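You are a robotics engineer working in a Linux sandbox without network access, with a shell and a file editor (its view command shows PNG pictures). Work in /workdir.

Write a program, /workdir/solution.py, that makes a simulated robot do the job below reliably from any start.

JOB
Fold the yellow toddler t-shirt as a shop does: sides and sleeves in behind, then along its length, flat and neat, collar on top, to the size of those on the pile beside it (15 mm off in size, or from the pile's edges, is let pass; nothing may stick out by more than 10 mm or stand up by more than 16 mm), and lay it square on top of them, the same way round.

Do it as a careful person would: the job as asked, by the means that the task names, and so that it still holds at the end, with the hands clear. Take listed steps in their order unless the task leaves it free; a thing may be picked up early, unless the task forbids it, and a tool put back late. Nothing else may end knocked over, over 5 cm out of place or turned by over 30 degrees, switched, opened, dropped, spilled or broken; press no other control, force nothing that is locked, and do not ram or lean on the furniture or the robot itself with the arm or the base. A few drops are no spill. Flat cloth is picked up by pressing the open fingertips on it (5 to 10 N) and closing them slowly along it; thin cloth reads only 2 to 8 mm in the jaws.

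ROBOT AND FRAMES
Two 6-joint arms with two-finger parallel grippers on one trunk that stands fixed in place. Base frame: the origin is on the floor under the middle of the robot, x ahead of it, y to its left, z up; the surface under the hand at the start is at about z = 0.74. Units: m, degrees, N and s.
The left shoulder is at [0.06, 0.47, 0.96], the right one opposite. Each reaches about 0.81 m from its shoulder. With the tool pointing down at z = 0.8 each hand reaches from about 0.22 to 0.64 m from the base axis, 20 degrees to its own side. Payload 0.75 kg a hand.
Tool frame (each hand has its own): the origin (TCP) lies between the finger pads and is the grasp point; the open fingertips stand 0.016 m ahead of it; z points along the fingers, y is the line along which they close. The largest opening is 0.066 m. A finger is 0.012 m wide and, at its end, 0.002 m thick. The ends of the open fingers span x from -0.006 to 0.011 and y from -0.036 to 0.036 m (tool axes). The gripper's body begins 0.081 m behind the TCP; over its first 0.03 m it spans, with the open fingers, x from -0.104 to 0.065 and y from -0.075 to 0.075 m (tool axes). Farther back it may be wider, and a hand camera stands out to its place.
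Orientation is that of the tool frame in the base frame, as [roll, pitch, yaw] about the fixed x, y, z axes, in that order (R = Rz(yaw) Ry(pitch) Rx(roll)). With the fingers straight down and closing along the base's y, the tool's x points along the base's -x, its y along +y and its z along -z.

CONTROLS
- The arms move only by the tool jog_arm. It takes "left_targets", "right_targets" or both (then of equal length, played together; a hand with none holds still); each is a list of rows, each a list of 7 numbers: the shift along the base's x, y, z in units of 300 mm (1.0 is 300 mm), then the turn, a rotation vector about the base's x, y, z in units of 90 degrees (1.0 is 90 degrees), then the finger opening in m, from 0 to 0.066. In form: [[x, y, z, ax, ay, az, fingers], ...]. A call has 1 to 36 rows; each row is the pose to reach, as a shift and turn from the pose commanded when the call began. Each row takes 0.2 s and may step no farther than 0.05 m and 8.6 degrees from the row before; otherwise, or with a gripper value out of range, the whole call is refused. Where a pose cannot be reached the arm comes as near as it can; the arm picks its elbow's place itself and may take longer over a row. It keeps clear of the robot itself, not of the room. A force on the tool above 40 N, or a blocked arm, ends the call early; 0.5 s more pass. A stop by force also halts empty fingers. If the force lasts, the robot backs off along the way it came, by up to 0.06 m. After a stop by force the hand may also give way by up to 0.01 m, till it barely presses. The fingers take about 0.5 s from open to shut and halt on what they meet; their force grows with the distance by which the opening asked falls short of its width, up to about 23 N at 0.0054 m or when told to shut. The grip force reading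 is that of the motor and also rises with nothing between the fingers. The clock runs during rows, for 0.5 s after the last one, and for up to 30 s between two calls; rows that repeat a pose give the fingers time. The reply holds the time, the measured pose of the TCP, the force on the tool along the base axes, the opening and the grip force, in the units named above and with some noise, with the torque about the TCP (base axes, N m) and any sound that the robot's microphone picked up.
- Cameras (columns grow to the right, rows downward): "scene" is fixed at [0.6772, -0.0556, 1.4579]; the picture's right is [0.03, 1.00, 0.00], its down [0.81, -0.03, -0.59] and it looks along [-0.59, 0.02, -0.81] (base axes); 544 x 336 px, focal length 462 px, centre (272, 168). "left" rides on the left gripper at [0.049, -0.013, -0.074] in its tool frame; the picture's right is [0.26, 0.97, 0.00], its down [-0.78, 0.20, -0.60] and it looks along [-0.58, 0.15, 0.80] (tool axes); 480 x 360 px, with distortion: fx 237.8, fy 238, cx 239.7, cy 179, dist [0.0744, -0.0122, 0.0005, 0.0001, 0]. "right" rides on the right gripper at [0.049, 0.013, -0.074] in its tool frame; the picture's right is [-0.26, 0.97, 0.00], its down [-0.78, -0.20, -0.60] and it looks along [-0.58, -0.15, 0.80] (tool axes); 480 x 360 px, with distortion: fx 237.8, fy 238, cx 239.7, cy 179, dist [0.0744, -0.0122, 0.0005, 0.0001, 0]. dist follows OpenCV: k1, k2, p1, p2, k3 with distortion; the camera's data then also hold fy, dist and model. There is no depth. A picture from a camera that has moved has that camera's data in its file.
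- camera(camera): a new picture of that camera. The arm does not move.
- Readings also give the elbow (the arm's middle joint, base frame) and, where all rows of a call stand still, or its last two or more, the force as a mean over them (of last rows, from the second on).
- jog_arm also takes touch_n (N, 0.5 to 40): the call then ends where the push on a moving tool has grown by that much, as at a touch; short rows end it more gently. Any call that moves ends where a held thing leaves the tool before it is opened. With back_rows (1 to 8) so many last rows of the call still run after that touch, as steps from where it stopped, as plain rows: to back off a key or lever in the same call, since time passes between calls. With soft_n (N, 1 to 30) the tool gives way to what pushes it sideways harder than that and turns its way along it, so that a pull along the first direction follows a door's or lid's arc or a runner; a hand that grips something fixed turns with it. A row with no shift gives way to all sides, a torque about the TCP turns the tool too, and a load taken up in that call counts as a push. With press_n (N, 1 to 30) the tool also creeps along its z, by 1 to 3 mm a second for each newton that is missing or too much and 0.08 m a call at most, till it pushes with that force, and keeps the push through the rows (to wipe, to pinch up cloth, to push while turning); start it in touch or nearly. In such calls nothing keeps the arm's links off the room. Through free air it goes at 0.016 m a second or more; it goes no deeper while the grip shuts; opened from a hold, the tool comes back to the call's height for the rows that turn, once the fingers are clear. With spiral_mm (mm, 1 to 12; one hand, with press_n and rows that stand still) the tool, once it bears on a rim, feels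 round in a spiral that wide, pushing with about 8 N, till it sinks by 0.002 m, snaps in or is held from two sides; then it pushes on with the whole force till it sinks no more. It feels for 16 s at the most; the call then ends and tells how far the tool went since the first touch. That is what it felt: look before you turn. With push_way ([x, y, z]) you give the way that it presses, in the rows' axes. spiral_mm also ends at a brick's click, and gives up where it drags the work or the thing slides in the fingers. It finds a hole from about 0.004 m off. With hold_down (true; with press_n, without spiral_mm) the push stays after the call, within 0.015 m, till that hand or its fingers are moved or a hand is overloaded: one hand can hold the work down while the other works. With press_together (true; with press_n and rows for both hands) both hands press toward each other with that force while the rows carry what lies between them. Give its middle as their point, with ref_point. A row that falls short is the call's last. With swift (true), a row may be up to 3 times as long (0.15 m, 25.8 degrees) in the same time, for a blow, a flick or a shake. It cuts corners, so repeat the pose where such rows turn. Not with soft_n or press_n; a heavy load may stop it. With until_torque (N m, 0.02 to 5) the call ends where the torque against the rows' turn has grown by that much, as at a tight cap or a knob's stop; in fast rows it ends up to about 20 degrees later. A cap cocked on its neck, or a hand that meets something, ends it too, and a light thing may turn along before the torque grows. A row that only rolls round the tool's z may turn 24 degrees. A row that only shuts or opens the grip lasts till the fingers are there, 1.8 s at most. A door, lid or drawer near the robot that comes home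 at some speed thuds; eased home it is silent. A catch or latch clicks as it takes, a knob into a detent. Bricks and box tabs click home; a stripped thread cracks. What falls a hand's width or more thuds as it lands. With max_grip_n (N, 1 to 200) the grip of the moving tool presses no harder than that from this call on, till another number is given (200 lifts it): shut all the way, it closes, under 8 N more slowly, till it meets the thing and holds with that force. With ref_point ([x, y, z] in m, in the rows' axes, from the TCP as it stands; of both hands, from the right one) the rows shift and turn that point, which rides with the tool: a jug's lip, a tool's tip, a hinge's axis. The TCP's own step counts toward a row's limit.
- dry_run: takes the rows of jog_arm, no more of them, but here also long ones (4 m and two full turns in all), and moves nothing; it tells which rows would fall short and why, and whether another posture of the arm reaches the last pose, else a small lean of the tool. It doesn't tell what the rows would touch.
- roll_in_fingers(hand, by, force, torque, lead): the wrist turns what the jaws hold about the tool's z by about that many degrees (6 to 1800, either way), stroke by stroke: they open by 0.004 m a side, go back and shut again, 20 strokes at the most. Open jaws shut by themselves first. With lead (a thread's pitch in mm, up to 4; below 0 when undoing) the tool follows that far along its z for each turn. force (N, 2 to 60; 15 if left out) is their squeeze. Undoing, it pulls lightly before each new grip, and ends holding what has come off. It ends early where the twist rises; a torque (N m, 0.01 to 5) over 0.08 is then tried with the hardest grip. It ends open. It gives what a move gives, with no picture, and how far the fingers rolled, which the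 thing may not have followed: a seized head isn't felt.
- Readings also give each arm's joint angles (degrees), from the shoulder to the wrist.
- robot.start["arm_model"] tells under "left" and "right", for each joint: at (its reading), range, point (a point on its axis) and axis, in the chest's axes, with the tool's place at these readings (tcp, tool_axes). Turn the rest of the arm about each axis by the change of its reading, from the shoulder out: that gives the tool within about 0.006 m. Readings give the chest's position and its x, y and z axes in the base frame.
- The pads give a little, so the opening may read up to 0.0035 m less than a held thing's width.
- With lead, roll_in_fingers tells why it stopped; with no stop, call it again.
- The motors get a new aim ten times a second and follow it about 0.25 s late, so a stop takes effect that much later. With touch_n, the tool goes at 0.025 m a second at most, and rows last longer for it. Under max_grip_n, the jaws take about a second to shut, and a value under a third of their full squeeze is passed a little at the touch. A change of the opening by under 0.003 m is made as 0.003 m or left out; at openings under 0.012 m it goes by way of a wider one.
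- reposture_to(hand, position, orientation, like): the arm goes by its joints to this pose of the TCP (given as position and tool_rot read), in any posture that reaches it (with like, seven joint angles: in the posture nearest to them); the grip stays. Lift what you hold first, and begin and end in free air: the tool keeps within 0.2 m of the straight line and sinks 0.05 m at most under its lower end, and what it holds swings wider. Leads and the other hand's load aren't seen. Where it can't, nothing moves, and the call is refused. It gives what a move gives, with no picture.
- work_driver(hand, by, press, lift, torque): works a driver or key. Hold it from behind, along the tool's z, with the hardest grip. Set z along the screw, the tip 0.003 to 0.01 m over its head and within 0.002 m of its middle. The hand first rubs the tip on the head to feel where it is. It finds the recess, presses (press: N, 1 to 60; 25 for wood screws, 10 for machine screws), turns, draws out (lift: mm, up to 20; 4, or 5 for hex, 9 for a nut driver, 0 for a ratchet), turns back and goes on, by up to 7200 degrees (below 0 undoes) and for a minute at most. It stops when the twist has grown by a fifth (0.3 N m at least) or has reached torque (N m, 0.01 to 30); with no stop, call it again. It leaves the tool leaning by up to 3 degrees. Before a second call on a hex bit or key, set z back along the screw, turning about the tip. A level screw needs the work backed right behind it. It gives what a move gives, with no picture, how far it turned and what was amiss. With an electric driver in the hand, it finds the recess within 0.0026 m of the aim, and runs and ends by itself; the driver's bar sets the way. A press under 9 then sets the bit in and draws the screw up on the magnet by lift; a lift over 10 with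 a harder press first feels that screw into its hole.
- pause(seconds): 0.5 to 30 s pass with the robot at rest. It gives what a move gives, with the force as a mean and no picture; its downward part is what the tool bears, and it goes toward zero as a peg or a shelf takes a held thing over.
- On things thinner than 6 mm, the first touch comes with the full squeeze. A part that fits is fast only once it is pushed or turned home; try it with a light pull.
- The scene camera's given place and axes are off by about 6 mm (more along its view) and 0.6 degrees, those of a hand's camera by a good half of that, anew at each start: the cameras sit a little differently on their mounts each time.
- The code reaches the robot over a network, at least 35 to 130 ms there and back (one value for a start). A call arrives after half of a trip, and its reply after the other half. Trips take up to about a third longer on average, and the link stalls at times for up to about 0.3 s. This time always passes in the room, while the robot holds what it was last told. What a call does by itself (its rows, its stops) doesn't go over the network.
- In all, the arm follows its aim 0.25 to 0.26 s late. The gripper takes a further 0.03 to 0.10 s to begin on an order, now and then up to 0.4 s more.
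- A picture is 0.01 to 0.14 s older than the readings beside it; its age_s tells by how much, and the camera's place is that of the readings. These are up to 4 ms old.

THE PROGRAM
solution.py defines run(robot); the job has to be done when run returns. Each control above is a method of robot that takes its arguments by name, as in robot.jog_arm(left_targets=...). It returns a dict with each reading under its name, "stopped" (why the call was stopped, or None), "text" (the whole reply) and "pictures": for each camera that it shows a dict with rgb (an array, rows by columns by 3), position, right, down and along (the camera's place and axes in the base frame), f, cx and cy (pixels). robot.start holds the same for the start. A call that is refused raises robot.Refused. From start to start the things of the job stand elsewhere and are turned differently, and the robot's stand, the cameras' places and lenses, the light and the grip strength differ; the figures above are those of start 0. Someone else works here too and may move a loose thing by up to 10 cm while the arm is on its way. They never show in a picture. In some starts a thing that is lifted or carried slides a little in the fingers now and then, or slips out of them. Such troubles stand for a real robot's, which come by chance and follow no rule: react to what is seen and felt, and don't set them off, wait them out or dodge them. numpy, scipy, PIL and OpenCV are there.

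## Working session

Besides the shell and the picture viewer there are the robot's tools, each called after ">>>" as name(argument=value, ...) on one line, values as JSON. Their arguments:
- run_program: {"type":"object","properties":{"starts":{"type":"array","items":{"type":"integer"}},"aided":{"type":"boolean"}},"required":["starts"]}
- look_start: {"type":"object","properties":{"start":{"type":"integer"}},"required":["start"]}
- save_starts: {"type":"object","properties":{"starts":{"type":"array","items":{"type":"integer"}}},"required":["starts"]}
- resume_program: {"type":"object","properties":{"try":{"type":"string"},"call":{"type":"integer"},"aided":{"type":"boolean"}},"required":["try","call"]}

Start 0 reads:
clock: 0.0
left_position: [0.3324, 0.1201, 1.0347]
left_tool_rot: [179.0, -0.8, 179.8]
left_ft_force: [-0.3, 0.1, 0.5]
left_torque: [0.01, 0.02, -0.02]
left_opening: 0.0659
left_finger_force: 0.1
left_joint angles: [52.1, 17.8, 0.0, 71.0, 0.1, 92.6, 51.8]
left_elbow: [0.151, 0.3533, 1.2281]
right_position: [0.3599, -0.2115, 0.9996]
right_tool_rot: [-179.2, -0.9, -179.8]
right_ft_force: [-0.1, -0.3, 0.4]
right_torque: [0.03, -0.03, -0.05]
right_opening: 0.0659
right_finger_force: 0.1
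right_joint angles: [40.8, 8.7, 0.0, 90.6, 0.0, 82.0, 40.5]
right_elbow: [0.1388, -0.4021, 1.2481]
chest position: [-0.0001, 0.0, 0.9601]
chest axes: [[1.0, 0.0, 0.0], [0.0, 1.0, 0.0], [0.0, 0.0, 1.0]]
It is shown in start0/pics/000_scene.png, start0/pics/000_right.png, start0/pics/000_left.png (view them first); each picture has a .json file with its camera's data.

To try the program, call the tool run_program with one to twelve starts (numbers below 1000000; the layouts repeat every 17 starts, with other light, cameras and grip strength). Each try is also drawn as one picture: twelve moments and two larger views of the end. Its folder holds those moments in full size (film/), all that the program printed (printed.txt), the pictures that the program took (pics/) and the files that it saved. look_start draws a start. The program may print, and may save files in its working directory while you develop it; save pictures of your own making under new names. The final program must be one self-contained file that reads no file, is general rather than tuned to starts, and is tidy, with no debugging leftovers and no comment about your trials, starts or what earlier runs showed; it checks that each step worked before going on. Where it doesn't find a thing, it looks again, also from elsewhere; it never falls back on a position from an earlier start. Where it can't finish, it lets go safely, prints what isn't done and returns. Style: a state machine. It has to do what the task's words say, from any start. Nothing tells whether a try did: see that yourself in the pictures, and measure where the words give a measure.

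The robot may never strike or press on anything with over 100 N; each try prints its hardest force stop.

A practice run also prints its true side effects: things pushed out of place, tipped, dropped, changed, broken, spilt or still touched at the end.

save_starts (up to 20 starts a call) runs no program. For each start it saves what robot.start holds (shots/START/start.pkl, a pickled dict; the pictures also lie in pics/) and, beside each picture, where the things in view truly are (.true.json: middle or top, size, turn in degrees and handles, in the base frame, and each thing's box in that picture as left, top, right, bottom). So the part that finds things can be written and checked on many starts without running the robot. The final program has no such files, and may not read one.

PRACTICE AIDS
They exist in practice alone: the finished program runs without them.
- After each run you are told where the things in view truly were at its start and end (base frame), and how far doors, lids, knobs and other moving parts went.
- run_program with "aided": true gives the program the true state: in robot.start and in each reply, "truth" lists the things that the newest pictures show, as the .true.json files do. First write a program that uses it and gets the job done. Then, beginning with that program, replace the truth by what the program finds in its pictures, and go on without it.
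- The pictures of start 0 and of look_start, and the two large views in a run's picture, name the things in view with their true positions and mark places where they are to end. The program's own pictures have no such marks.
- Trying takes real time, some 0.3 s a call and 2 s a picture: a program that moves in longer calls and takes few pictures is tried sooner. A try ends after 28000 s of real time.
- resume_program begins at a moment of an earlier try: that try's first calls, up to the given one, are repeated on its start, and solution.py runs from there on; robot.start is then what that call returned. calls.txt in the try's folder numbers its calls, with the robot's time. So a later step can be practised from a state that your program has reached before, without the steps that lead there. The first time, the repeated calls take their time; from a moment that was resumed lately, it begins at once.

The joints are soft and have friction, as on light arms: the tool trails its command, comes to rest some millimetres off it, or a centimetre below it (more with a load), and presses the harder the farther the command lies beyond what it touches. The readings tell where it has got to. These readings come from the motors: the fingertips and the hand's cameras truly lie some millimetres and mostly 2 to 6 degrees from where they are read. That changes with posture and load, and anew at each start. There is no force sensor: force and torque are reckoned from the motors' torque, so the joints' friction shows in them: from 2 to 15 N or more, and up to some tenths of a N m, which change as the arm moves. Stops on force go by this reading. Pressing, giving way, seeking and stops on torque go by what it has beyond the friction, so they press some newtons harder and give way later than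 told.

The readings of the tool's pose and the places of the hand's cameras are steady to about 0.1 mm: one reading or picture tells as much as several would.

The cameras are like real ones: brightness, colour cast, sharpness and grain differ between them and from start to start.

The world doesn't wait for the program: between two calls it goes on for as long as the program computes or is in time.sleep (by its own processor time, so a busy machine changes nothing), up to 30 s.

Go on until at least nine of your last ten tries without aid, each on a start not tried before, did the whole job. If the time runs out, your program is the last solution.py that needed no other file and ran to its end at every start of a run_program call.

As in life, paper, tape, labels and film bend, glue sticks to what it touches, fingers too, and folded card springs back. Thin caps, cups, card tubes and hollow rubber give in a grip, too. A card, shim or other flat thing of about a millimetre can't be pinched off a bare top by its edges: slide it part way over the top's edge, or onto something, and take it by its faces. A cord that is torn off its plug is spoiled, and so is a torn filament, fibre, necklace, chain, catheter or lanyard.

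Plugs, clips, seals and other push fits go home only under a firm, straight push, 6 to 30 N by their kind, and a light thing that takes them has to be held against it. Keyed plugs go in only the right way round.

```bash
cd /workdir; ls -laR . | head -50; cat start0/pics/*.json; nproc; free -g; python3 -V
```

```text
.:
total 16
drwxr-xr-x  4 agent agent 4096 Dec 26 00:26 .
drwxr-xr-x 22 root  root  4096 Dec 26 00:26 ..
drwxr-xr-x  2 agent agent 4096 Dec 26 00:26 pics
drwxr-xr-x  3 agent agent 4096 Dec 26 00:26 start0

./pics:
total 8
drwxr-xr-x 2 agent agent 4096 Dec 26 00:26 .
drwxr-xr-x 4 agent agent 4096 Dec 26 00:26 ..

./start0:
total 12
drwxr-xr-x 3 agent agent 4096 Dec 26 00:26 .
drwxr-xr-x 4 agent agent 4096 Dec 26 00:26 ..
drwxr-xr-x 2 agent agent 4096 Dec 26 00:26 pics

./start0/pics:
total 732
drwxr-xr-x 2 agent agent   4096 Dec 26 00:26 .
drwxr-xr-x 3 agent agent   4096 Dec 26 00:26 ..
-rw-r--r-- 1 agent agent    273 Jan  1  1970 000_left.json
-rw-r--r-- 1 agent agent 218404 Jan  1  1970 000_left.png
-rw-r--r-- 1 agent agent    277 Jan  1  1970 000_right.json
-rw-r--r-- 1 agent agent 232673 Jan  1  1970 000_right.png
-rw-r--r-- 1 agent agent    196 Jan  1  1970 000_scene.json
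-rw-r--r-- 1 agent agent 271807 Jan  1  1970 000_scene.png
{"position": [0.2842, 0.1074, 1.1091], "right": [-0.25, 0.968, 0.0203], "down": [0.7863, 0.1907, 0.5876], "along": [0.5649, 0.1629, -0.8089], "f": 237.8, "cx": 239.7, "cy": 179.0, "fy": 238.0, "dist": [0.0744, -0.0122, 0.0005, 0.0001, 0], "model": "radial", "age_s": 0.052}{"position": [0.3134, -0.1973, 1.0737], "right": [0.2538, 0.967, -0.0186], "down": [0.7861, -0.195, 0.5865], "along": [0.5636, -0.1635, -0.8097], "f": 237.8, "cx": 239.7, "cy": 179.0, "fy": 238.0, "dist": [0.0744, -0.0122, 0.0005, 0.0001, 0], "model": "radial", "age_s": 0.053}{"position": [0.6772, -0.0556, 1.4579], "right": [0.0338, 0.9994, 0.0], "down": [0.8071, -0.0273, -0.5897], "along": [-0.5894, 0.02, -0.8076], "f": 461.6, "cx": 272.0, "cy": 168.0, "age_s": 0.131}2
               total        used        free      shared  buff/cache   available
Mem:               3           0           3           0           0           3
Swap:              0           0           0
Python 3.13.15
```

View /workdir/start0/pics/000_scene.png

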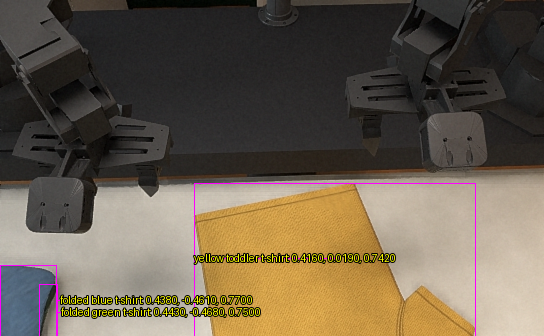

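View /workdir/start0/pics/000_left.png

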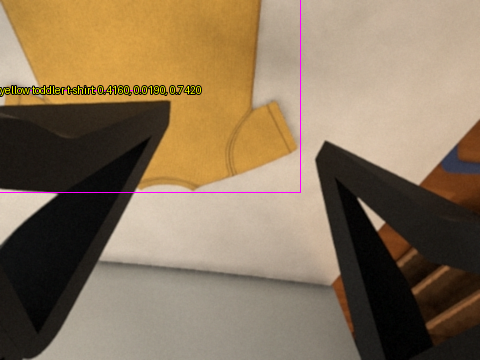

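View /workdir/start0/pics/000_right.png

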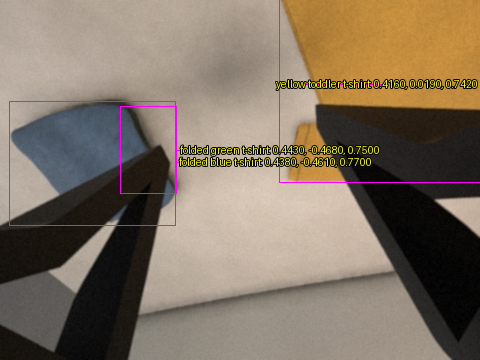

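>>> save_starts(starts=[0,1,2,3,4,5,6,7,8,9,10,11,12,13,14,15,16])

```text
shots/0: start.pkl, pics/000_scene.true.json, pics/000_right.true.json, pics/000_left.true.json
shots/1: start.pkl, pics/000_scene.true.json, pics/000_right.true.json, pics/000_left.true.json
shots/2: start.pkl, pics/000_scene.true.json, pics/000_right.true.json, pics/000_left.true.json
shots/3: start.pkl, pics/000_scene.true.json, pics/000_right.true.json, pics/000_left.true.json
shots/4: start.pkl, pics/000_scene.true.json, pics/000_right.true.json, pics/000_left.true.json
shots/5: start.pkl, pics/000_scene.true.json, pics/000_right.true.json, pics/000_left.true.json
shots/6: start.pkl, pics/000_scene.true.json, pics/000_right.true.json, pics/000_left.true.json
shots/7: start.pkl, pics/000_scene.true.json, pics/000_right.true.json, pics/000_left.true.json
shots/8: start.pkl, pics/000_scene.true.json, pics/000_right.true.json, pics/000_left.true.json
shots/9: start.pkl, pics/000_scene.true.json, pics/000_right.true.json, pics/000_left.true.json
shots/10: start.pkl, pics/000_scene.true.json, pics/000_right.true.json, pics/000_left.true.json
shots/11: start.pkl, pics/000_scene.true.json, pics/000_right.true.json, pics/000_left.true.json
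shots/12: start.pkl, pics/000_scene.true.json, pics/000_right.true.json, pics/000_left.true.json
shots/13: start.pkl, pics/000_scene.true.json, pics/000_right.true.json, pics/000_left.true.json
shots/14: start.pkl, pics/000_scene.true.json, pics/000_right.true.json, pics/000_left.true.json
shots/15: start.pkl, pics/000_scene.true.json, pics/000_right.true.json, pics/000_left.true.json
shots/16: start.pkl, pics/000_scene.true.json, pics/000_right.true.json, pics/000_left.true.json
```

>>> look_start(start=1)

```text
clock: 0.0
left_position: [0.2816, 0.0664, 1.0569]
left_tool_rot: [178.9, -0.7, 179.8]
left_ft_force: [0.5, 0.8, 0.6]
left_torque: [-0.01, 0.0, 0.02]
left_opening: 0.066
left_finger_force: 0.0
left_joint angles: [61.2, 22.0, 0.0, 60.1, 0.1, 99.2, 60.9]
left_elbow: [0.1408, 0.323, 1.216]
right_position: [0.4261, -0.3125, 1.0088]
right_tool_rot: [-179.6, -1.1, -179.8]
right_ft_force: [0.1, 0.8, -0.8]
right_torque: [-0.03, -0.04, -0.02]
right_opening: 0.066
right_finger_force: 0.1
right_joint angles: [23.2, 8.9, 0.0, 88.5, 0.1, 83.8, 23.0]
right_elbow: [0.157, -0.4279, 1.2469]
chest position: [-0.0001, -0.0001, 0.96]
chest axes: [[1.0, 0.0, 0.0], [0.0, 1.0, 0.0], [0.0, 0.0, 1.0]]
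pictures: runs/002_start1/pics/000_scene.png, runs/002_start1/pics/000_right.png, runs/002_start1/pics/000_left.png
```

```bash
cd /workdir; ls -R shots/0 runs; cat shots/0/pics/*.true.json; echo; python3 -c "
import pickle,pprint
d=pickle.load(open('shots/0/start.pkl','rb'))
for k,v in d.items():
    if k=='pictures':
        for c,p in v.items(): print(c,{a:(b if a!='rgb' else b.shape) for a,b in p.items()})
    else: print(k,v)
"
python3 -c "
import json,glob
for s in range(17):
    seen={}
    for f in glob.glob(f'shots/{s}/pics/*.true.json'):
        j=json.load(open(f))
        for t in (j if isinstance(j,list) else j.get('things',j)):
            seen[t['name']]=t
    print(s)
    for n,t in seen.items(): print('   ',{k:v for k,v in t.items() if k!='box'})
"; pip list 2>/dev/null
```

```text
runs:
002_start1

runs/002_start1:
pics

runs/002_start1/pics:
000_left.json
000_left.png
000_right.json
000_right.png
000_scene.json
000_scene.png

shots/0:
pics
start.pkl

shots/0/pics:
000_left.json
000_left.png
000_left.true.json
000_right.json
000_right.png
000_right.true.json
000_scene.json
000_scene.png
000_scene.true.json
{"time_s": 0.0, "things": [{"name": "yellow toddler t-shirt", "centre": [0.416, 0.019, 0.742], "corners": [[0.469, 0.265, 0.743], [0.185, 0.126, 0.743], [0.245, -0.169, 0.742], [0.56, -0.187, 0.743]], "top_z": 0.748, "own_corners": [[0.245, -0.169, 0.742], [0.185, 0.126, 0.743], [0.469, 0.265, 0.743], [0.56, -0.187, 0.743]], "lies_open": 1.0, "neck": [0.592, 0.055, 0.742], "box": [-6, -11, 300, 192]}, {"name": "folded blue t-shirt", "centre": [0.438, -0.461, 0.77], "size": [0.18, 0.199, 0.02], "yaw": -94.0, "tilt": 0, "foot_top_z": [0.76, 0.781]}, {"name": "folded green t-shirt", "centre": [0.443, -0.468, 0.75], "size": [0.18, 0.199, 0.02], "yaw": -96.0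, "tilt": 0, "foot_top_z": [0.737, 0.762]}]}{"time_s": 0.0, "things": [{"name": "yellow toddler t-shirt", "centre": [0.416, 0.019, 0.742], "corners": [[0.469, 0.265, 0.743], [0.185, 0.126, 0.743], [0.245, -0.169, 0.742], [0.56, -0.187, 0.743]], "top_z": 0.748, "own_corners": [[0.245, -0.169, 0.742], [0.185, 0.126, 0.743], [0.469, 0.265, 0.743], [0.56, -0.187, 0.743]], "lies_open": 1.0, "neck": [0.592, 0.055, 0.742], "box": [279, -12, 495, 182]}, {"name": "folded blue t-shirt", "centre": [0.438, -0.461, 0.77], "size": [0.18, 0.199, 0.02], "yaw": -94.0, "tilt": 0, "foot_top_z": [0.76, 0.781], "box": [9, 101, 175, 225]}, {"name": "folded green t-shirt", "centre": [0.443, -0.468, 0.75], "size": [0.18, 0.199, 0.02], "yaw": -96.0, "tilt": 0, "foot_top_z": [0.737, 0.762], "box": [120, 106, 176, 193]}]}{"time_s": 0.0, "things": [{"name": "yellow toddler t-shirt", "centre": [0.416, 0.019, 0.742], "corners": [[0.469, 0.265, 0.743], [0.185, 0.126, 0.743], [0.245, -0.169, 0.742], [0.56, -0.187, 0.743]], "top_z": 0.748, "own_corners": [[0.245, -0.169, 0.742], [0.185, 0.126, 0.743], [0.469, 0.265, 0.743], [0.56, -0.187, 0.743]], "lies_open": 1.0, "neck": [0.592, 0.055, 0.742], "box": [194, 183, 475, 336]}, {"name": "folded blue t-shirt", "centre": [0.438, -0.461, 0.77], "size": [0.18, 0.199, 0.02], "yaw": -94.0, "tilt": 0, "foot_top_z": [0.76, 0.781], "box": [0, 265, 56, 336]}, {"name": "folded green t-shirt", "centre": [0.443, -0.468, 0.75], "size": [0.18, 0.199, 0.02], "yaw": -96.0, "tilt": 0, "foot_top_z": [0.737, 0.762], "box": [39, 284, 57, 336]}]}
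stopped None
text clock: 0.0
left_position: [0.3324, 0.1201, 1.0347]
left_tool_rot: [179.0, -0.8, 179.8]
left_ft_force: [-0.3, 0.1, 0.5]
left_torque: [0.01, 0.02, -0.02]
left_opening: 0.0659
left_finger_force: 0.1
left_joint angles: [52.1, 17.8, 0.0, 71.0, 0.1, 92.6, 51.8]
left_elbow: [0.151, 0.3533, 1.2281]
right_position: [0.3599, -0.2115, 0.9996]
right_tool_rot: [-179.2, -0.9, -179.8]
right_ft_force: [-0.1, -0.3, 0.4]
right_torque: [0.03, -0.03, -0.05]
right_opening: 0.0659
right_finger_force: 0.1
right_joint angles: [40.8, 8.7, 0.0, 90.6, 0.0, 82.0, 40.5]
right_elbow: [0.1388, -0.4021, 1.2481]
chest position: [-0.0001, 0.0, 0.9601]
chest axes: [[1.0, 0.0, 0.0], [0.0, 1.0, 0.0], [0.0, 0.0, 1.0]]
clock 0.0
left_position [0.3324, 0.1201, 1.0347]
left_tool_rot [179.0, -0.8, 179.8]
left_ft_force [-0.3, 0.1, 0.5]
left_torque [0.01, 0.02, -0.02]
left_opening 0.0659
left_finger_force 0.1
left_joint angles [52.1, 17.8, 0.0, 71.0, 0.1, 92.6, 51.8]
left_elbow [0.151, 0.3533, 1.2281]
right_position [0.3599, -0.2115, 0.9996]
right_tool_rot [-179.2, -0.9, -179.8]
right_ft_force [-0.1, -0.3, 0.4]
right_torque [0.03, -0.03, -0.05]
right_opening 0.0659
right_finger_force 0.1
right_joint angles [40.8, 8.7, 0.0, 90.6, 0.0, 82.0, 40.5]
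right_elbow [0.1388, -0.4021, 1.2481]
chest position [-0.0001, 0.0, 0.9601]
chest axes [[1.0, 0.0, 0.0], [0.0, 1.0, 0.0], [0.0, 0.0, 1.0]]
scene {'position': array([ 0.6772, -0.0556,  1.4579]), 'right': array([0.0338, 0.9994, 0.    ]), 'down': array([ 0.8071, -0.0273, -0.5897]), 'along': array([-0.5894,  0.02  , -0.8076]), 'f': 461.6, 'cx': 272.0, 'cy': 168.0, 'age_s': 0.131, 'rgb': (336, 544, 3)}
right {'position': array([ 0.3134, -0.1973,  1.0737]), 'right': array([ 0.2538,  0.967 , -0.0186]), 'down': array([ 0.7861, -0.195 ,  0.5865]), 'along': array([ 0.5636, -0.1635, -0.8097]), 'f': 237.8, 'cx': 239.7, 'cy': 179.0, 'fy': 238.0, 'dist': array([ 0.0744, -0.0122,  0.0005,  0.0001,  0.    ]), 'model': 'radial', 'age_s': 0.053, 'rgb': (360, 480, 3)}
left {'position': array([0.2842, 0.1074, 1.1091]), 'right': array([-0.25  ,  0.968 ,  0.0203]), 'down': array([0.7863, 0.1907, 0.5876]), 'along': array([ 0.5649,  0.1629, -0.8089]), 'f': 237.8, 'cx': 239.7, 'cy': 179.0, 'fy': 238.0, 'dist': array([ 0.0744, -0.0122,  0.0005,  0.0001,  0.    ]), 'model': 'radial', 'age_s': 0.052, 'rgb': (360, 480, 3)}
arm_model {'left': {'at': [52.09, 17.76, 0.0, 70.95, 0.06, 92.64, 51.83], 'range': [[-175.0, 175.0], [-104.0, 70.0], [0.0, 0.0], [2.0, 178.0], [-175.0, 175.0], [-105.0, 126.0], [-175.0, 175.0]], 'point': [[0.06, 0.47, -0.0481], [0.06, 0.47, 0.0], [0.06, 0.47, 0.0], [0.1511, 0.353, 0.2675], [0.2739, 0.1953, 0.272], [0.3354, 0.1164, 0.2743], [0.3338, 0.1183, 0.1695]], 'axis': [[0.0, 0.0, -1.0], [0.7889, 0.6145, 0.0], [0.0, 0.0, 0.0], [0.7889, 0.6145, 0.0], [-0.6143, 0.7887, -0.0224], [0.789, 0.6144, -0.0011], [0.0154, -0.018, 0.9997]], 'slides': [False, False, False, False, False, False, False], 'tcp': [0.3324, 0.12, 0.0746], 'tool_axes': [[-0.9999, 0.0036, 0.0147], [0.0039, 0.9998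, 0.0179], [-0.0146, 0.018, -0.9997]]}, 'right': {'at': [40.77, 8.65, 0.0, 90.62, 0.01, 81.95, 40.48], 'range': [[-175.0, 175.0], [-104.0, 70.0], [0.0, 0.0], [2.0, 178.0], [-175.0, 175.0], [-105.0, 126.0], [-175.0, 175.0]], 'point': [[0.06, -0.47, -0.048], [0.06, -0.47, 0.0], [0.06, -0.47, 0.0], [0.1388, -0.4021, 0.2876], [0.2882, -0.2732, 0.2554], [0.363, -0.2087, 0.2393], [0.3613, -0.2102, 0.1345]], 'axis': [[0.0, 0.0, 1.0], [-0.653, 0.7573, 0.0], [0.0, 0.0, 0.0], [-0.653, 0.7573, 0.0], [0.7474, 0.6445, -0.1612], [-0.653, 0.7573, 0.0002], [-0.0164, -0.0138, -0.9998]], 'slides': [False, False, False, False, False, False, False], 'tcp': [0.3598, -0.2115, 0.0396], 'tool_axes': [[-0.9999, -0.0042, 0.0156], [-0.0044, 0.9999, -0.0137], [-0.0156, -0.0138, -0.9998]]}}
0
    {'name': 'yellow toddler t-shirt', 'centre': [0.416, 0.019, 0.742], 'corners': [[0.469, 0.265, 0.743], [0.185, 0.126, 0.743], [0.245, -0.169, 0.742], [0.56, -0.187, 0.743]], 'top_z': 0.748, 'own_corners': [[0.245, -0.169, 0.742], [0.185, 0.126, 0.743], [0.469, 0.265, 0.743], [0.56, -0.187, 0.743]], 'lies_open': 1.0, 'neck': [0.592, 0.055, 0.742]}
    {'name': 'folded blue t-shirt', 'centre': [0.438, -0.461, 0.77], 'size': [0.18, 0.199, 0.02], 'yaw': -94.0, 'tilt': 0, 'foot_top_z': [0.76, 0.781]}
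    {'name': 'folded green t-shirt', 'centre': [0.443, -0.468, 0.75], 'size': [0.18, 0.199, 0.02], 'yaw': -96.0, 'tilt': 0, 'foot_top_z': [0.737, 0.762]}
1
    {'name': 'yellow toddler t-shirt', 'centre': [0.439, -0.004, 0.742], 'corners': [[0.533, 0.229, 0.743], [0.23, 0.141, 0.742], [0.238, -0.16, 0.742], [0.546, -0.231, 0.743]], 'top_z': 0.748, 'own_corners': [[0.238, -0.16, 0.742], [0.23, 0.141, 0.742], [0.533, 0.229, 0.743], [0.546, -0.231, 0.743]], 'lies_open': 1.0, 'neck': [0.619, 0.001, 0.742]}
    {'name': 'folded blue t-shirt', 'centre': [0.45, -0.418, 0.77], 'size': [0.18, 0.199, 0.02], 'yaw': -73.0, 'tilt': 0, 'foot_top_z': [0.76, 0.781]}
    {'name': 'folded green t-shirt', 'centre': [0.457, -0.419, 0.75], 'size': [0.18, 0.199, 0.02], 'yaw': -76.0, 'tilt': 0, 'foot_top_z': [0.737, 0.762]}
2
    {'name': 'yellow toddler t-shirt', 'centre': [0.39, -0.081, 0.742], 'corners': [[0.191, 0.077, 0.742], [0.179, -0.224, 0.742], [0.482, -0.315, 0.743], [0.5, 0.145, 0.743]], 'top_z': 0.748, 'own_corners': [[0.179, -0.224, 0.742], [0.191, 0.077, 0.742], [0.5, 0.145, 0.743], [0.482, -0.315, 0.743]], 'lies_open': 1.0, 'neck': [0.57, -0.088, 0.742]}
3
    {'name': 'yellow toddler t-shirt', 'centre': [0.436, 0.039, 0.742], 'corners': [[0.258, 0.221, 0.742], [0.209, -0.076, 0.742], [0.498, -0.204, 0.743], [0.573, 0.25, 0.743]], 'top_z': 0.748, 'own_corners': [[0.209, -0.076, 0.742], [0.258, 0.221, 0.742], [0.573, 0.25, 0.743], [0.498, -0.204, 0.743]], 'lies_open': 1.0, 'neck': [0.613, 0.01, 0.742]}
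    {'name': 'folded blue t-shirt', 'centre': [0.5, -0.384, 0.77], 'size': [0.18, 0.199, 0.02], 'yaw': -70.0, 'tilt': 0, 'foot_top_z': [0.76, 0.781]}
    {'name': 'folded green t-shirt', 'centre': [0.508, -0.385, 0.75], 'size': [0.18, 0.199, 0.02], 'yaw': -73.0, 'tilt': 0, 'foot_top_z': [0.737, 0.762]}
4
    {'name': 'yellow toddler t-shirt', 'centre': [0.423, -0.011, 0.742], 'corners': [[0.488, 0.231, 0.743], [0.198, 0.107, 0.742], [0.243, -0.191, 0.742], [0.557, -0.224, 0.743]], 'top_z': 0.748, 'own_corners': [[0.243, -0.191, 0.742], [0.198, 0.107, 0.742], [0.488, 0.231, 0.743], [0.557, -0.224, 0.743]], 'lies_open': 1.0, 'neck': [0.601, 0.016, 0.742]}
    {'name': 'folded blue t-shirt', 'centre': [0.375, -0.401, 0.77], 'size': [0.18, 0.199, 0.02], 'yaw': -79.0, 'tilt': 0, 'foot_top_z': [0.76, 0.781]}
5
    {'name': 'yellow toddler t-shirt', 'centre': [0.424, -0.089, 0.742], 'corners': [[0.244, 0.091, 0.742], [0.198, -0.207, 0.742], [0.489, -0.332, 0.743], [0.558, 0.124, 0.743]], 'top_z': 0.748, 'own_corners': [[0.198, -0.207, 0.742], [0.244, 0.091, 0.742], [0.558, 0.124, 0.743], [0.489, -0.332, 0.743]], 'lies_open': 1.0, 'neck': [0.602, -0.116, 0.742]}
    {'name': 'folded blue t-shirt', 'centre': [0.434, -0.456, 0.77], 'size': [0.18, 0.199, 0.02], 'yaw': -96.0, 'tilt': 0, 'foot_top_z': [0.76, 0.781]}
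    {'name': 'folded green t-shirt', 'centre': [0.438, -0.463, 0.75], 'size': [0.18, 0.199, 0.02], 'yaw': -98.0, 'tilt': 0, 'foot_top_z': [0.737, 0.762]}
6
    {'name': 'yellow toddler t-shirt', 'centre': [0.458, 0.035, 0.742], 'corners': [[0.308, 0.239, 0.743], [0.218, -0.048, 0.742], [0.487, -0.215, 0.743], [0.624, 0.224, 0.743]], 'top_z': 0.748, 'own_corners': [[0.218, -0.048, 0.742], [0.308, 0.239, 0.743], [0.624, 0.224, 0.743], [0.487, -0.215, 0.743]], 'lies_open': 1.0, 'neck': [0.631, -0.019, 0.742]}
    {'name': 'folded blue t-shirt', 'centre': [0.516, -0.366, 0.77], 'size': [0.18, 0.199, 0.02], 'yaw': -107.0, 'tilt': 0, 'foot_top_z': [0.76, 0.781]}
    {'name': 'folded green t-shirt', 'centre': [0.516, -0.375, 0.75], 'size': [0.18, 0.199, 0.02], 'yaw': -110.0, 'tilt': 0, 'foot_top_z': [0.737, 0.762]}
7
    {'name': 'yellow toddler t-shirt', 'centre': [0.411, 0.018, 0.742], 'corners': [[0.21, 0.174, 0.742], [0.202, -0.127, 0.742], [0.506, -0.215, 0.743], [0.518, 0.245, 0.743]], 'top_z': 0.748, 'own_corners': [[0.202, -0.127, 0.742], [0.21, 0.174, 0.742], [0.518, 0.245, 0.743], [0.506, -0.215, 0.743]], 'lies_open': 1.0, 'neck': [0.591, 0.013, 0.742]}
    {'name': 'folded blue t-shirt', 'centre': [0.337, -0.364, 0.77], 'size': [0.18, 0.199, 0.02], 'yaw': -73.0, 'tilt': 0, 'foot_top_z': [0.76, 0.781]}
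    {'name': 'folded green t-shirt', 'centre': [0.345, -0.364, 0.75], 'size': [0.18, 0.199, 0.02], 'yaw': -75.0, 'tilt': 0, 'foot_top_z': [0.737, 0.762]}
8
    {'name': 'yellow toddler t-shirt', 'centre': [0.421, 0.048, 0.742], 'corners': [[0.453, 0.298, 0.743], [0.182, 0.136, 0.743], [0.266, -0.153, 0.742], [0.582, -0.145, 0.743]], 'top_z': 0.748, 'own_corners': [[0.266, -0.153, 0.742], [0.182, 0.136, 0.743], [0.453, 0.298, 0.743], [0.582, -0.145, 0.743]], 'lies_open': 1.0, 'neck': [0.594, 0.099, 0.742]}
    {'name': 'folded blue t-shirt', 'centre': [0.298, -0.39, 0.77], 'size': [0.18, 0.199, 0.02], 'yaw': -118.0, 'tilt': 0, 'foot_top_z': [0.76, 0.781]}
    {'name': 'folded green t-shirt', 'centre': [0.295, -0.398, 0.75], 'size': [0.18, 0.199, 0.02], 'yaw': -121.0, 'tilt': 0, 'foot_top_z': [0.737, 0.762]}
9
    {'name': 'yellow toddler t-shirt', 'centre': [0.445, 0.024, 0.742], 'corners': [[0.251, 0.188, 0.742], [0.23, -0.113, 0.742], [0.53, -0.213, 0.743], [0.561, 0.246, 0.743]], 'top_z': 0.748, 'own_corners': [[0.23, -0.113, 0.742], [0.251, 0.188, 0.742], [0.561, 0.246, 0.743], [0.53, -0.213, 0.743]], 'lies_open': 1.0, 'neck': [0.624, 0.011, 0.742]}
    {'name': 'folded blue t-shirt', 'centre': [0.484, -0.399, 0.77], 'size': [0.18, 0.199, 0.02], 'yaw': -100.0, 'tilt': 0, 'foot_top_z': [0.76, 0.781]}
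    {'name': 'folded green t-shirt', 'centre': [0.488, -0.406, 0.75], 'size': [0.18, 0.199, 0.02], 'yaw': -102.0, 'tilt': 0, 'foot_top_z': [0.737, 0.762]}
10
    {'name': 'yellow toddler t-shirt', 'centre': [0.464, -0.062, 0.742], 'corners': [[0.554, 0.173, 0.743], [0.252, 0.079, 0.742], [0.266, -0.222, 0.742], [0.576, -0.287, 0.743]], 'top_z': 0.748, 'own_corners': [[0.266, -0.222, 0.742], [0.252, 0.079, 0.742], [0.554, 0.173, 0.743], [0.576, -0.287, 0.743]], 'lies_open': 1.0, 'neck': [0.644, -0.053, 0.742]}
    {'name': 'folded blue t-shirt', 'centre': [0.456, -0.434, 0.77], 'size': [0.18, 0.199, 0.02], 'yaw': -112.0, 'tilt': 0, 'foot_top_z': [0.76, 0.781]}
    {'name': 'folded green t-shirt', 'centre': [0.455, -0.443, 0.75], 'size': [0.18, 0.199, 0.02], 'yaw': -114.0, 'tilt': 0, 'foot_top_z': [0.737, 0.762]}
11
    {'name': 'yellow toddler t-shirt', 'centre': [0.486, -0.068, 0.742], 'corners': [[0.577, 0.167, 0.743], [0.274, 0.074, 0.743], [0.288, -0.227, 0.742], [0.597, -0.293, 0.743]], 'top_z': 0.748, 'own_corners': [[0.288, -0.227, 0.742], [0.274, 0.074, 0.743], [0.577, 0.167, 0.743], [0.597, -0.293, 0.743]], 'lies_open': 1.0, 'neck': [0.666, -0.06, 0.742]}
    {'name': 'folded blue t-shirt', 'centre': [0.48, -0.498, 0.77], 'size': [0.18, 0.199, 0.02], 'yaw': -118.0, 'tilt': 0, 'foot_top_z': [0.76, 0.781]}
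    {'name': 'folded green t-shirt', 'centre': [0.478, -0.506, 0.75], 'size': [0.18, 0.199, 0.02], 'yaw': -120.0, 'tilt': 0, 'foot_top_z': [0.737, 0.762]}
12
    {'name': 'yellow toddler t-shirt', 'centre': [0.461, 0.031, 0.742], 'corners': [[0.565, 0.26, 0.743], [0.258, 0.184, 0.742], [0.254, -0.117, 0.742], [0.559, -0.201, 0.743]], 'top_z': 0.748, 'own_corners': [[0.254, -0.117, 0.742], [0.258, 0.184, 0.742], [0.565, 0.26, 0.743], [0.559, -0.201, 0.743]], 'lies_open': 1.0, 'neck': [0.641, 0.029, 0.742]}
    {'name': 'folded blue t-shirt', 'centre': [0.379, -0.396, 0.77], 'size': [0.18, 0.199, 0.02], 'yaw': -117.0, 'tilt': 0, 'foot_top_z': [0.76, 0.781]}
    {'name': 'folded green t-shirt', 'centre': [0.376, -0.405, 0.75], 'size': [0.18, 0.199, 0.02], 'yaw': -120.0, 'tilt': 0, 'foot_top_z': [0.737, 0.762]}
13
    {'name': 'yellow toddler t-shirt', 'centre': [0.441, 0.047, 0.742], 'corners': [[0.535, 0.28, 0.743], [0.231, 0.191, 0.742], [0.241, -0.11, 0.742], [0.549, -0.18, 0.743]], 'top_z': 0.748, 'own_corners': [[0.241, -0.11, 0.742], [0.231, 0.191, 0.742], [0.535, 0.28, 0.743], [0.549, -0.18, 0.743]], 'lies_open': 1.0, 'neck': [0.621, 0.053, 0.742]}
    {'name': 'folded blue t-shirt', 'centre': [0.473, -0.401, 0.77], 'size': [0.18, 0.199, 0.02], 'yaw': -77.0, 'tilt': 0, 'foot_top_z': [0.76, 0.781]}
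    {'name': 'folded green t-shirt', 'centre': [0.481, -0.403, 0.75], 'size': [0.18, 0.199, 0.02], 'yaw': -80.0, 'tilt': 0, 'foot_top_z': [0.737, 0.762]}
14
    {'name': 'yellow toddler t-shirt', 'centre': [0.496, 0.034, 0.742], 'corners': [[0.348, 0.24, 0.742], [0.255, -0.047, 0.742], [0.522, -0.217, 0.743], [0.664, 0.222, 0.743]], 'top_z': 0.748, 'own_corners': [[0.255, -0.047, 0.742], [0.348, 0.24, 0.742], [0.664, 0.222, 0.743], [0.522, -0.217, 0.743]], 'lies_open': 1.0, 'neck': [0.668, -0.022, 0.742]}
    {'name': 'folded blue t-shirt', 'centre': [0.518, -0.357, 0.77], 'size': [0.18, 0.199, 0.02], 'yaw': -91.0, 'tilt': 0, 'foot_top_z': [0.76, 0.781]}
    {'name': 'folded green t-shirt', 'centre': [0.524, -0.364, 0.75], 'size': [0.18, 0.199, 0.02], 'yaw': -93.0, 'tilt': 0, 'foot_top_z': [0.737, 0.762]}
15
    {'name': 'yellow toddler t-shirt', 'centre': [0.412, -0.064, 0.742], 'corners': [[0.512, 0.167, 0.743], [0.206, 0.086, 0.742], [0.208, -0.216, 0.742], [0.513, -0.29, 0.742]], 'top_z': 0.748, 'own_corners': [[0.208, -0.216, 0.742], [0.206, 0.086, 0.742], [0.512, 0.167, 0.743], [0.513, -0.29, 0.742]], 'lies_open': 1.0, 'neck': [0.592, -0.063, 0.742]}
    {'name': 'folded blue t-shirt', 'centre': [0.518, -0.367, 0.772], 'size': [0.18, 0.199, 0.02], 'yaw': -71.0, 'tilt': 1, 'foot_top_z': [0.76, 0.784]}
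    {'name': 'folded green t-shirt', 'centre': [0.525, -0.366, 0.751], 'size': [0.18, 0.199, 0.02], 'yaw': -74.0, 'tilt': 0, 'foot_top_z': [0.737, 0.764]}
16
    {'name': 'yellow toddler t-shirt', 'centre': [0.472, -0.039, 0.742], 'corners': [[0.565, 0.195, 0.743], [0.262, 0.104, 0.743], [0.272, -0.196, 0.742], [0.581, -0.265, 0.743]], 'top_z': 0.748, 'own_corners': [[0.272, -0.196, 0.742], [0.262, 0.104, 0.743], [0.565, 0.195, 0.743], [0.581, -0.265, 0.743]], 'lies_open': 1.0, 'neck': [0.652, -0.033, 0.742]}
    {'name': 'folded blue t-shirt', 'centre': [0.413, -0.443, 0.77], 'size': [0.18, 0.199, 0.02], 'yaw': -100.0, 'tilt': 0, 'foot_top_z': [0.76, 0.781]}
    {'name': 'folded green t-shirt', 'centre': [0.416, -0.451, 0.75], 'size': [0.18, 0.199, 0.02], 'yaw': -103.0, 'tilt': 0, 'foot_top_z': [0.737, 0.762]}
```

```bash
cd /workdir; python3 -c "
import numpy as np, cv2
print(cv2.__version__)
rows=[]
for s in range(17):
    ims=[cv2.imread(f'shots/{s}/pics/000_{c}.png') for c in ['scene','left','right']]
    ims=[cv2.resize(i,(int(i.shape[1]*240/i.shape[0]),240),interpolation=cv2.INTER_AREA) for i in ims]
    r=np.hstack(ims); cv2.putText(r,str(s),(5,20),0,0.7,(0,0,255),2); rows.append(r)
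rows.append(rows[0]*0)
for k in range(3):
    cv2.imwrite(f'/tmp/m{k}.png',np.vstack(rows[k*6:k*6+6]))
"; python3 -c "import scipy, PIL; print(scipy.__version__)"; python3 -c "import matplotlib" ; python3 -c "import numba"; which gcc g++ cc; python3 -c "import mujoco"
```

```text
4.12.0
1.16.1Traceback (most recent call last):
  File "<string>", line 1, in <module>
    import matplotlib
ModuleNotFoundError: No module named 'matplotlib'
Traceback (most recent call last):
  File "<string>", line 1, in <module>
    import numba
ModuleNotFoundError: No module named 'numba'
which: no gcc in (/usr/local/sbin:/usr/local/bin:/usr/sbin:/usr/bin:/sbin:/bin)
which: no g++ in (/usr/local/sbin:/usr/local/bin:/usr/sbin:/usr/bin:/sbin:/bin)
which: no cc in (/usr/local/sbin:/usr/local/bin:/usr/sbin:/usr/bin:/sbin:/bin)
```

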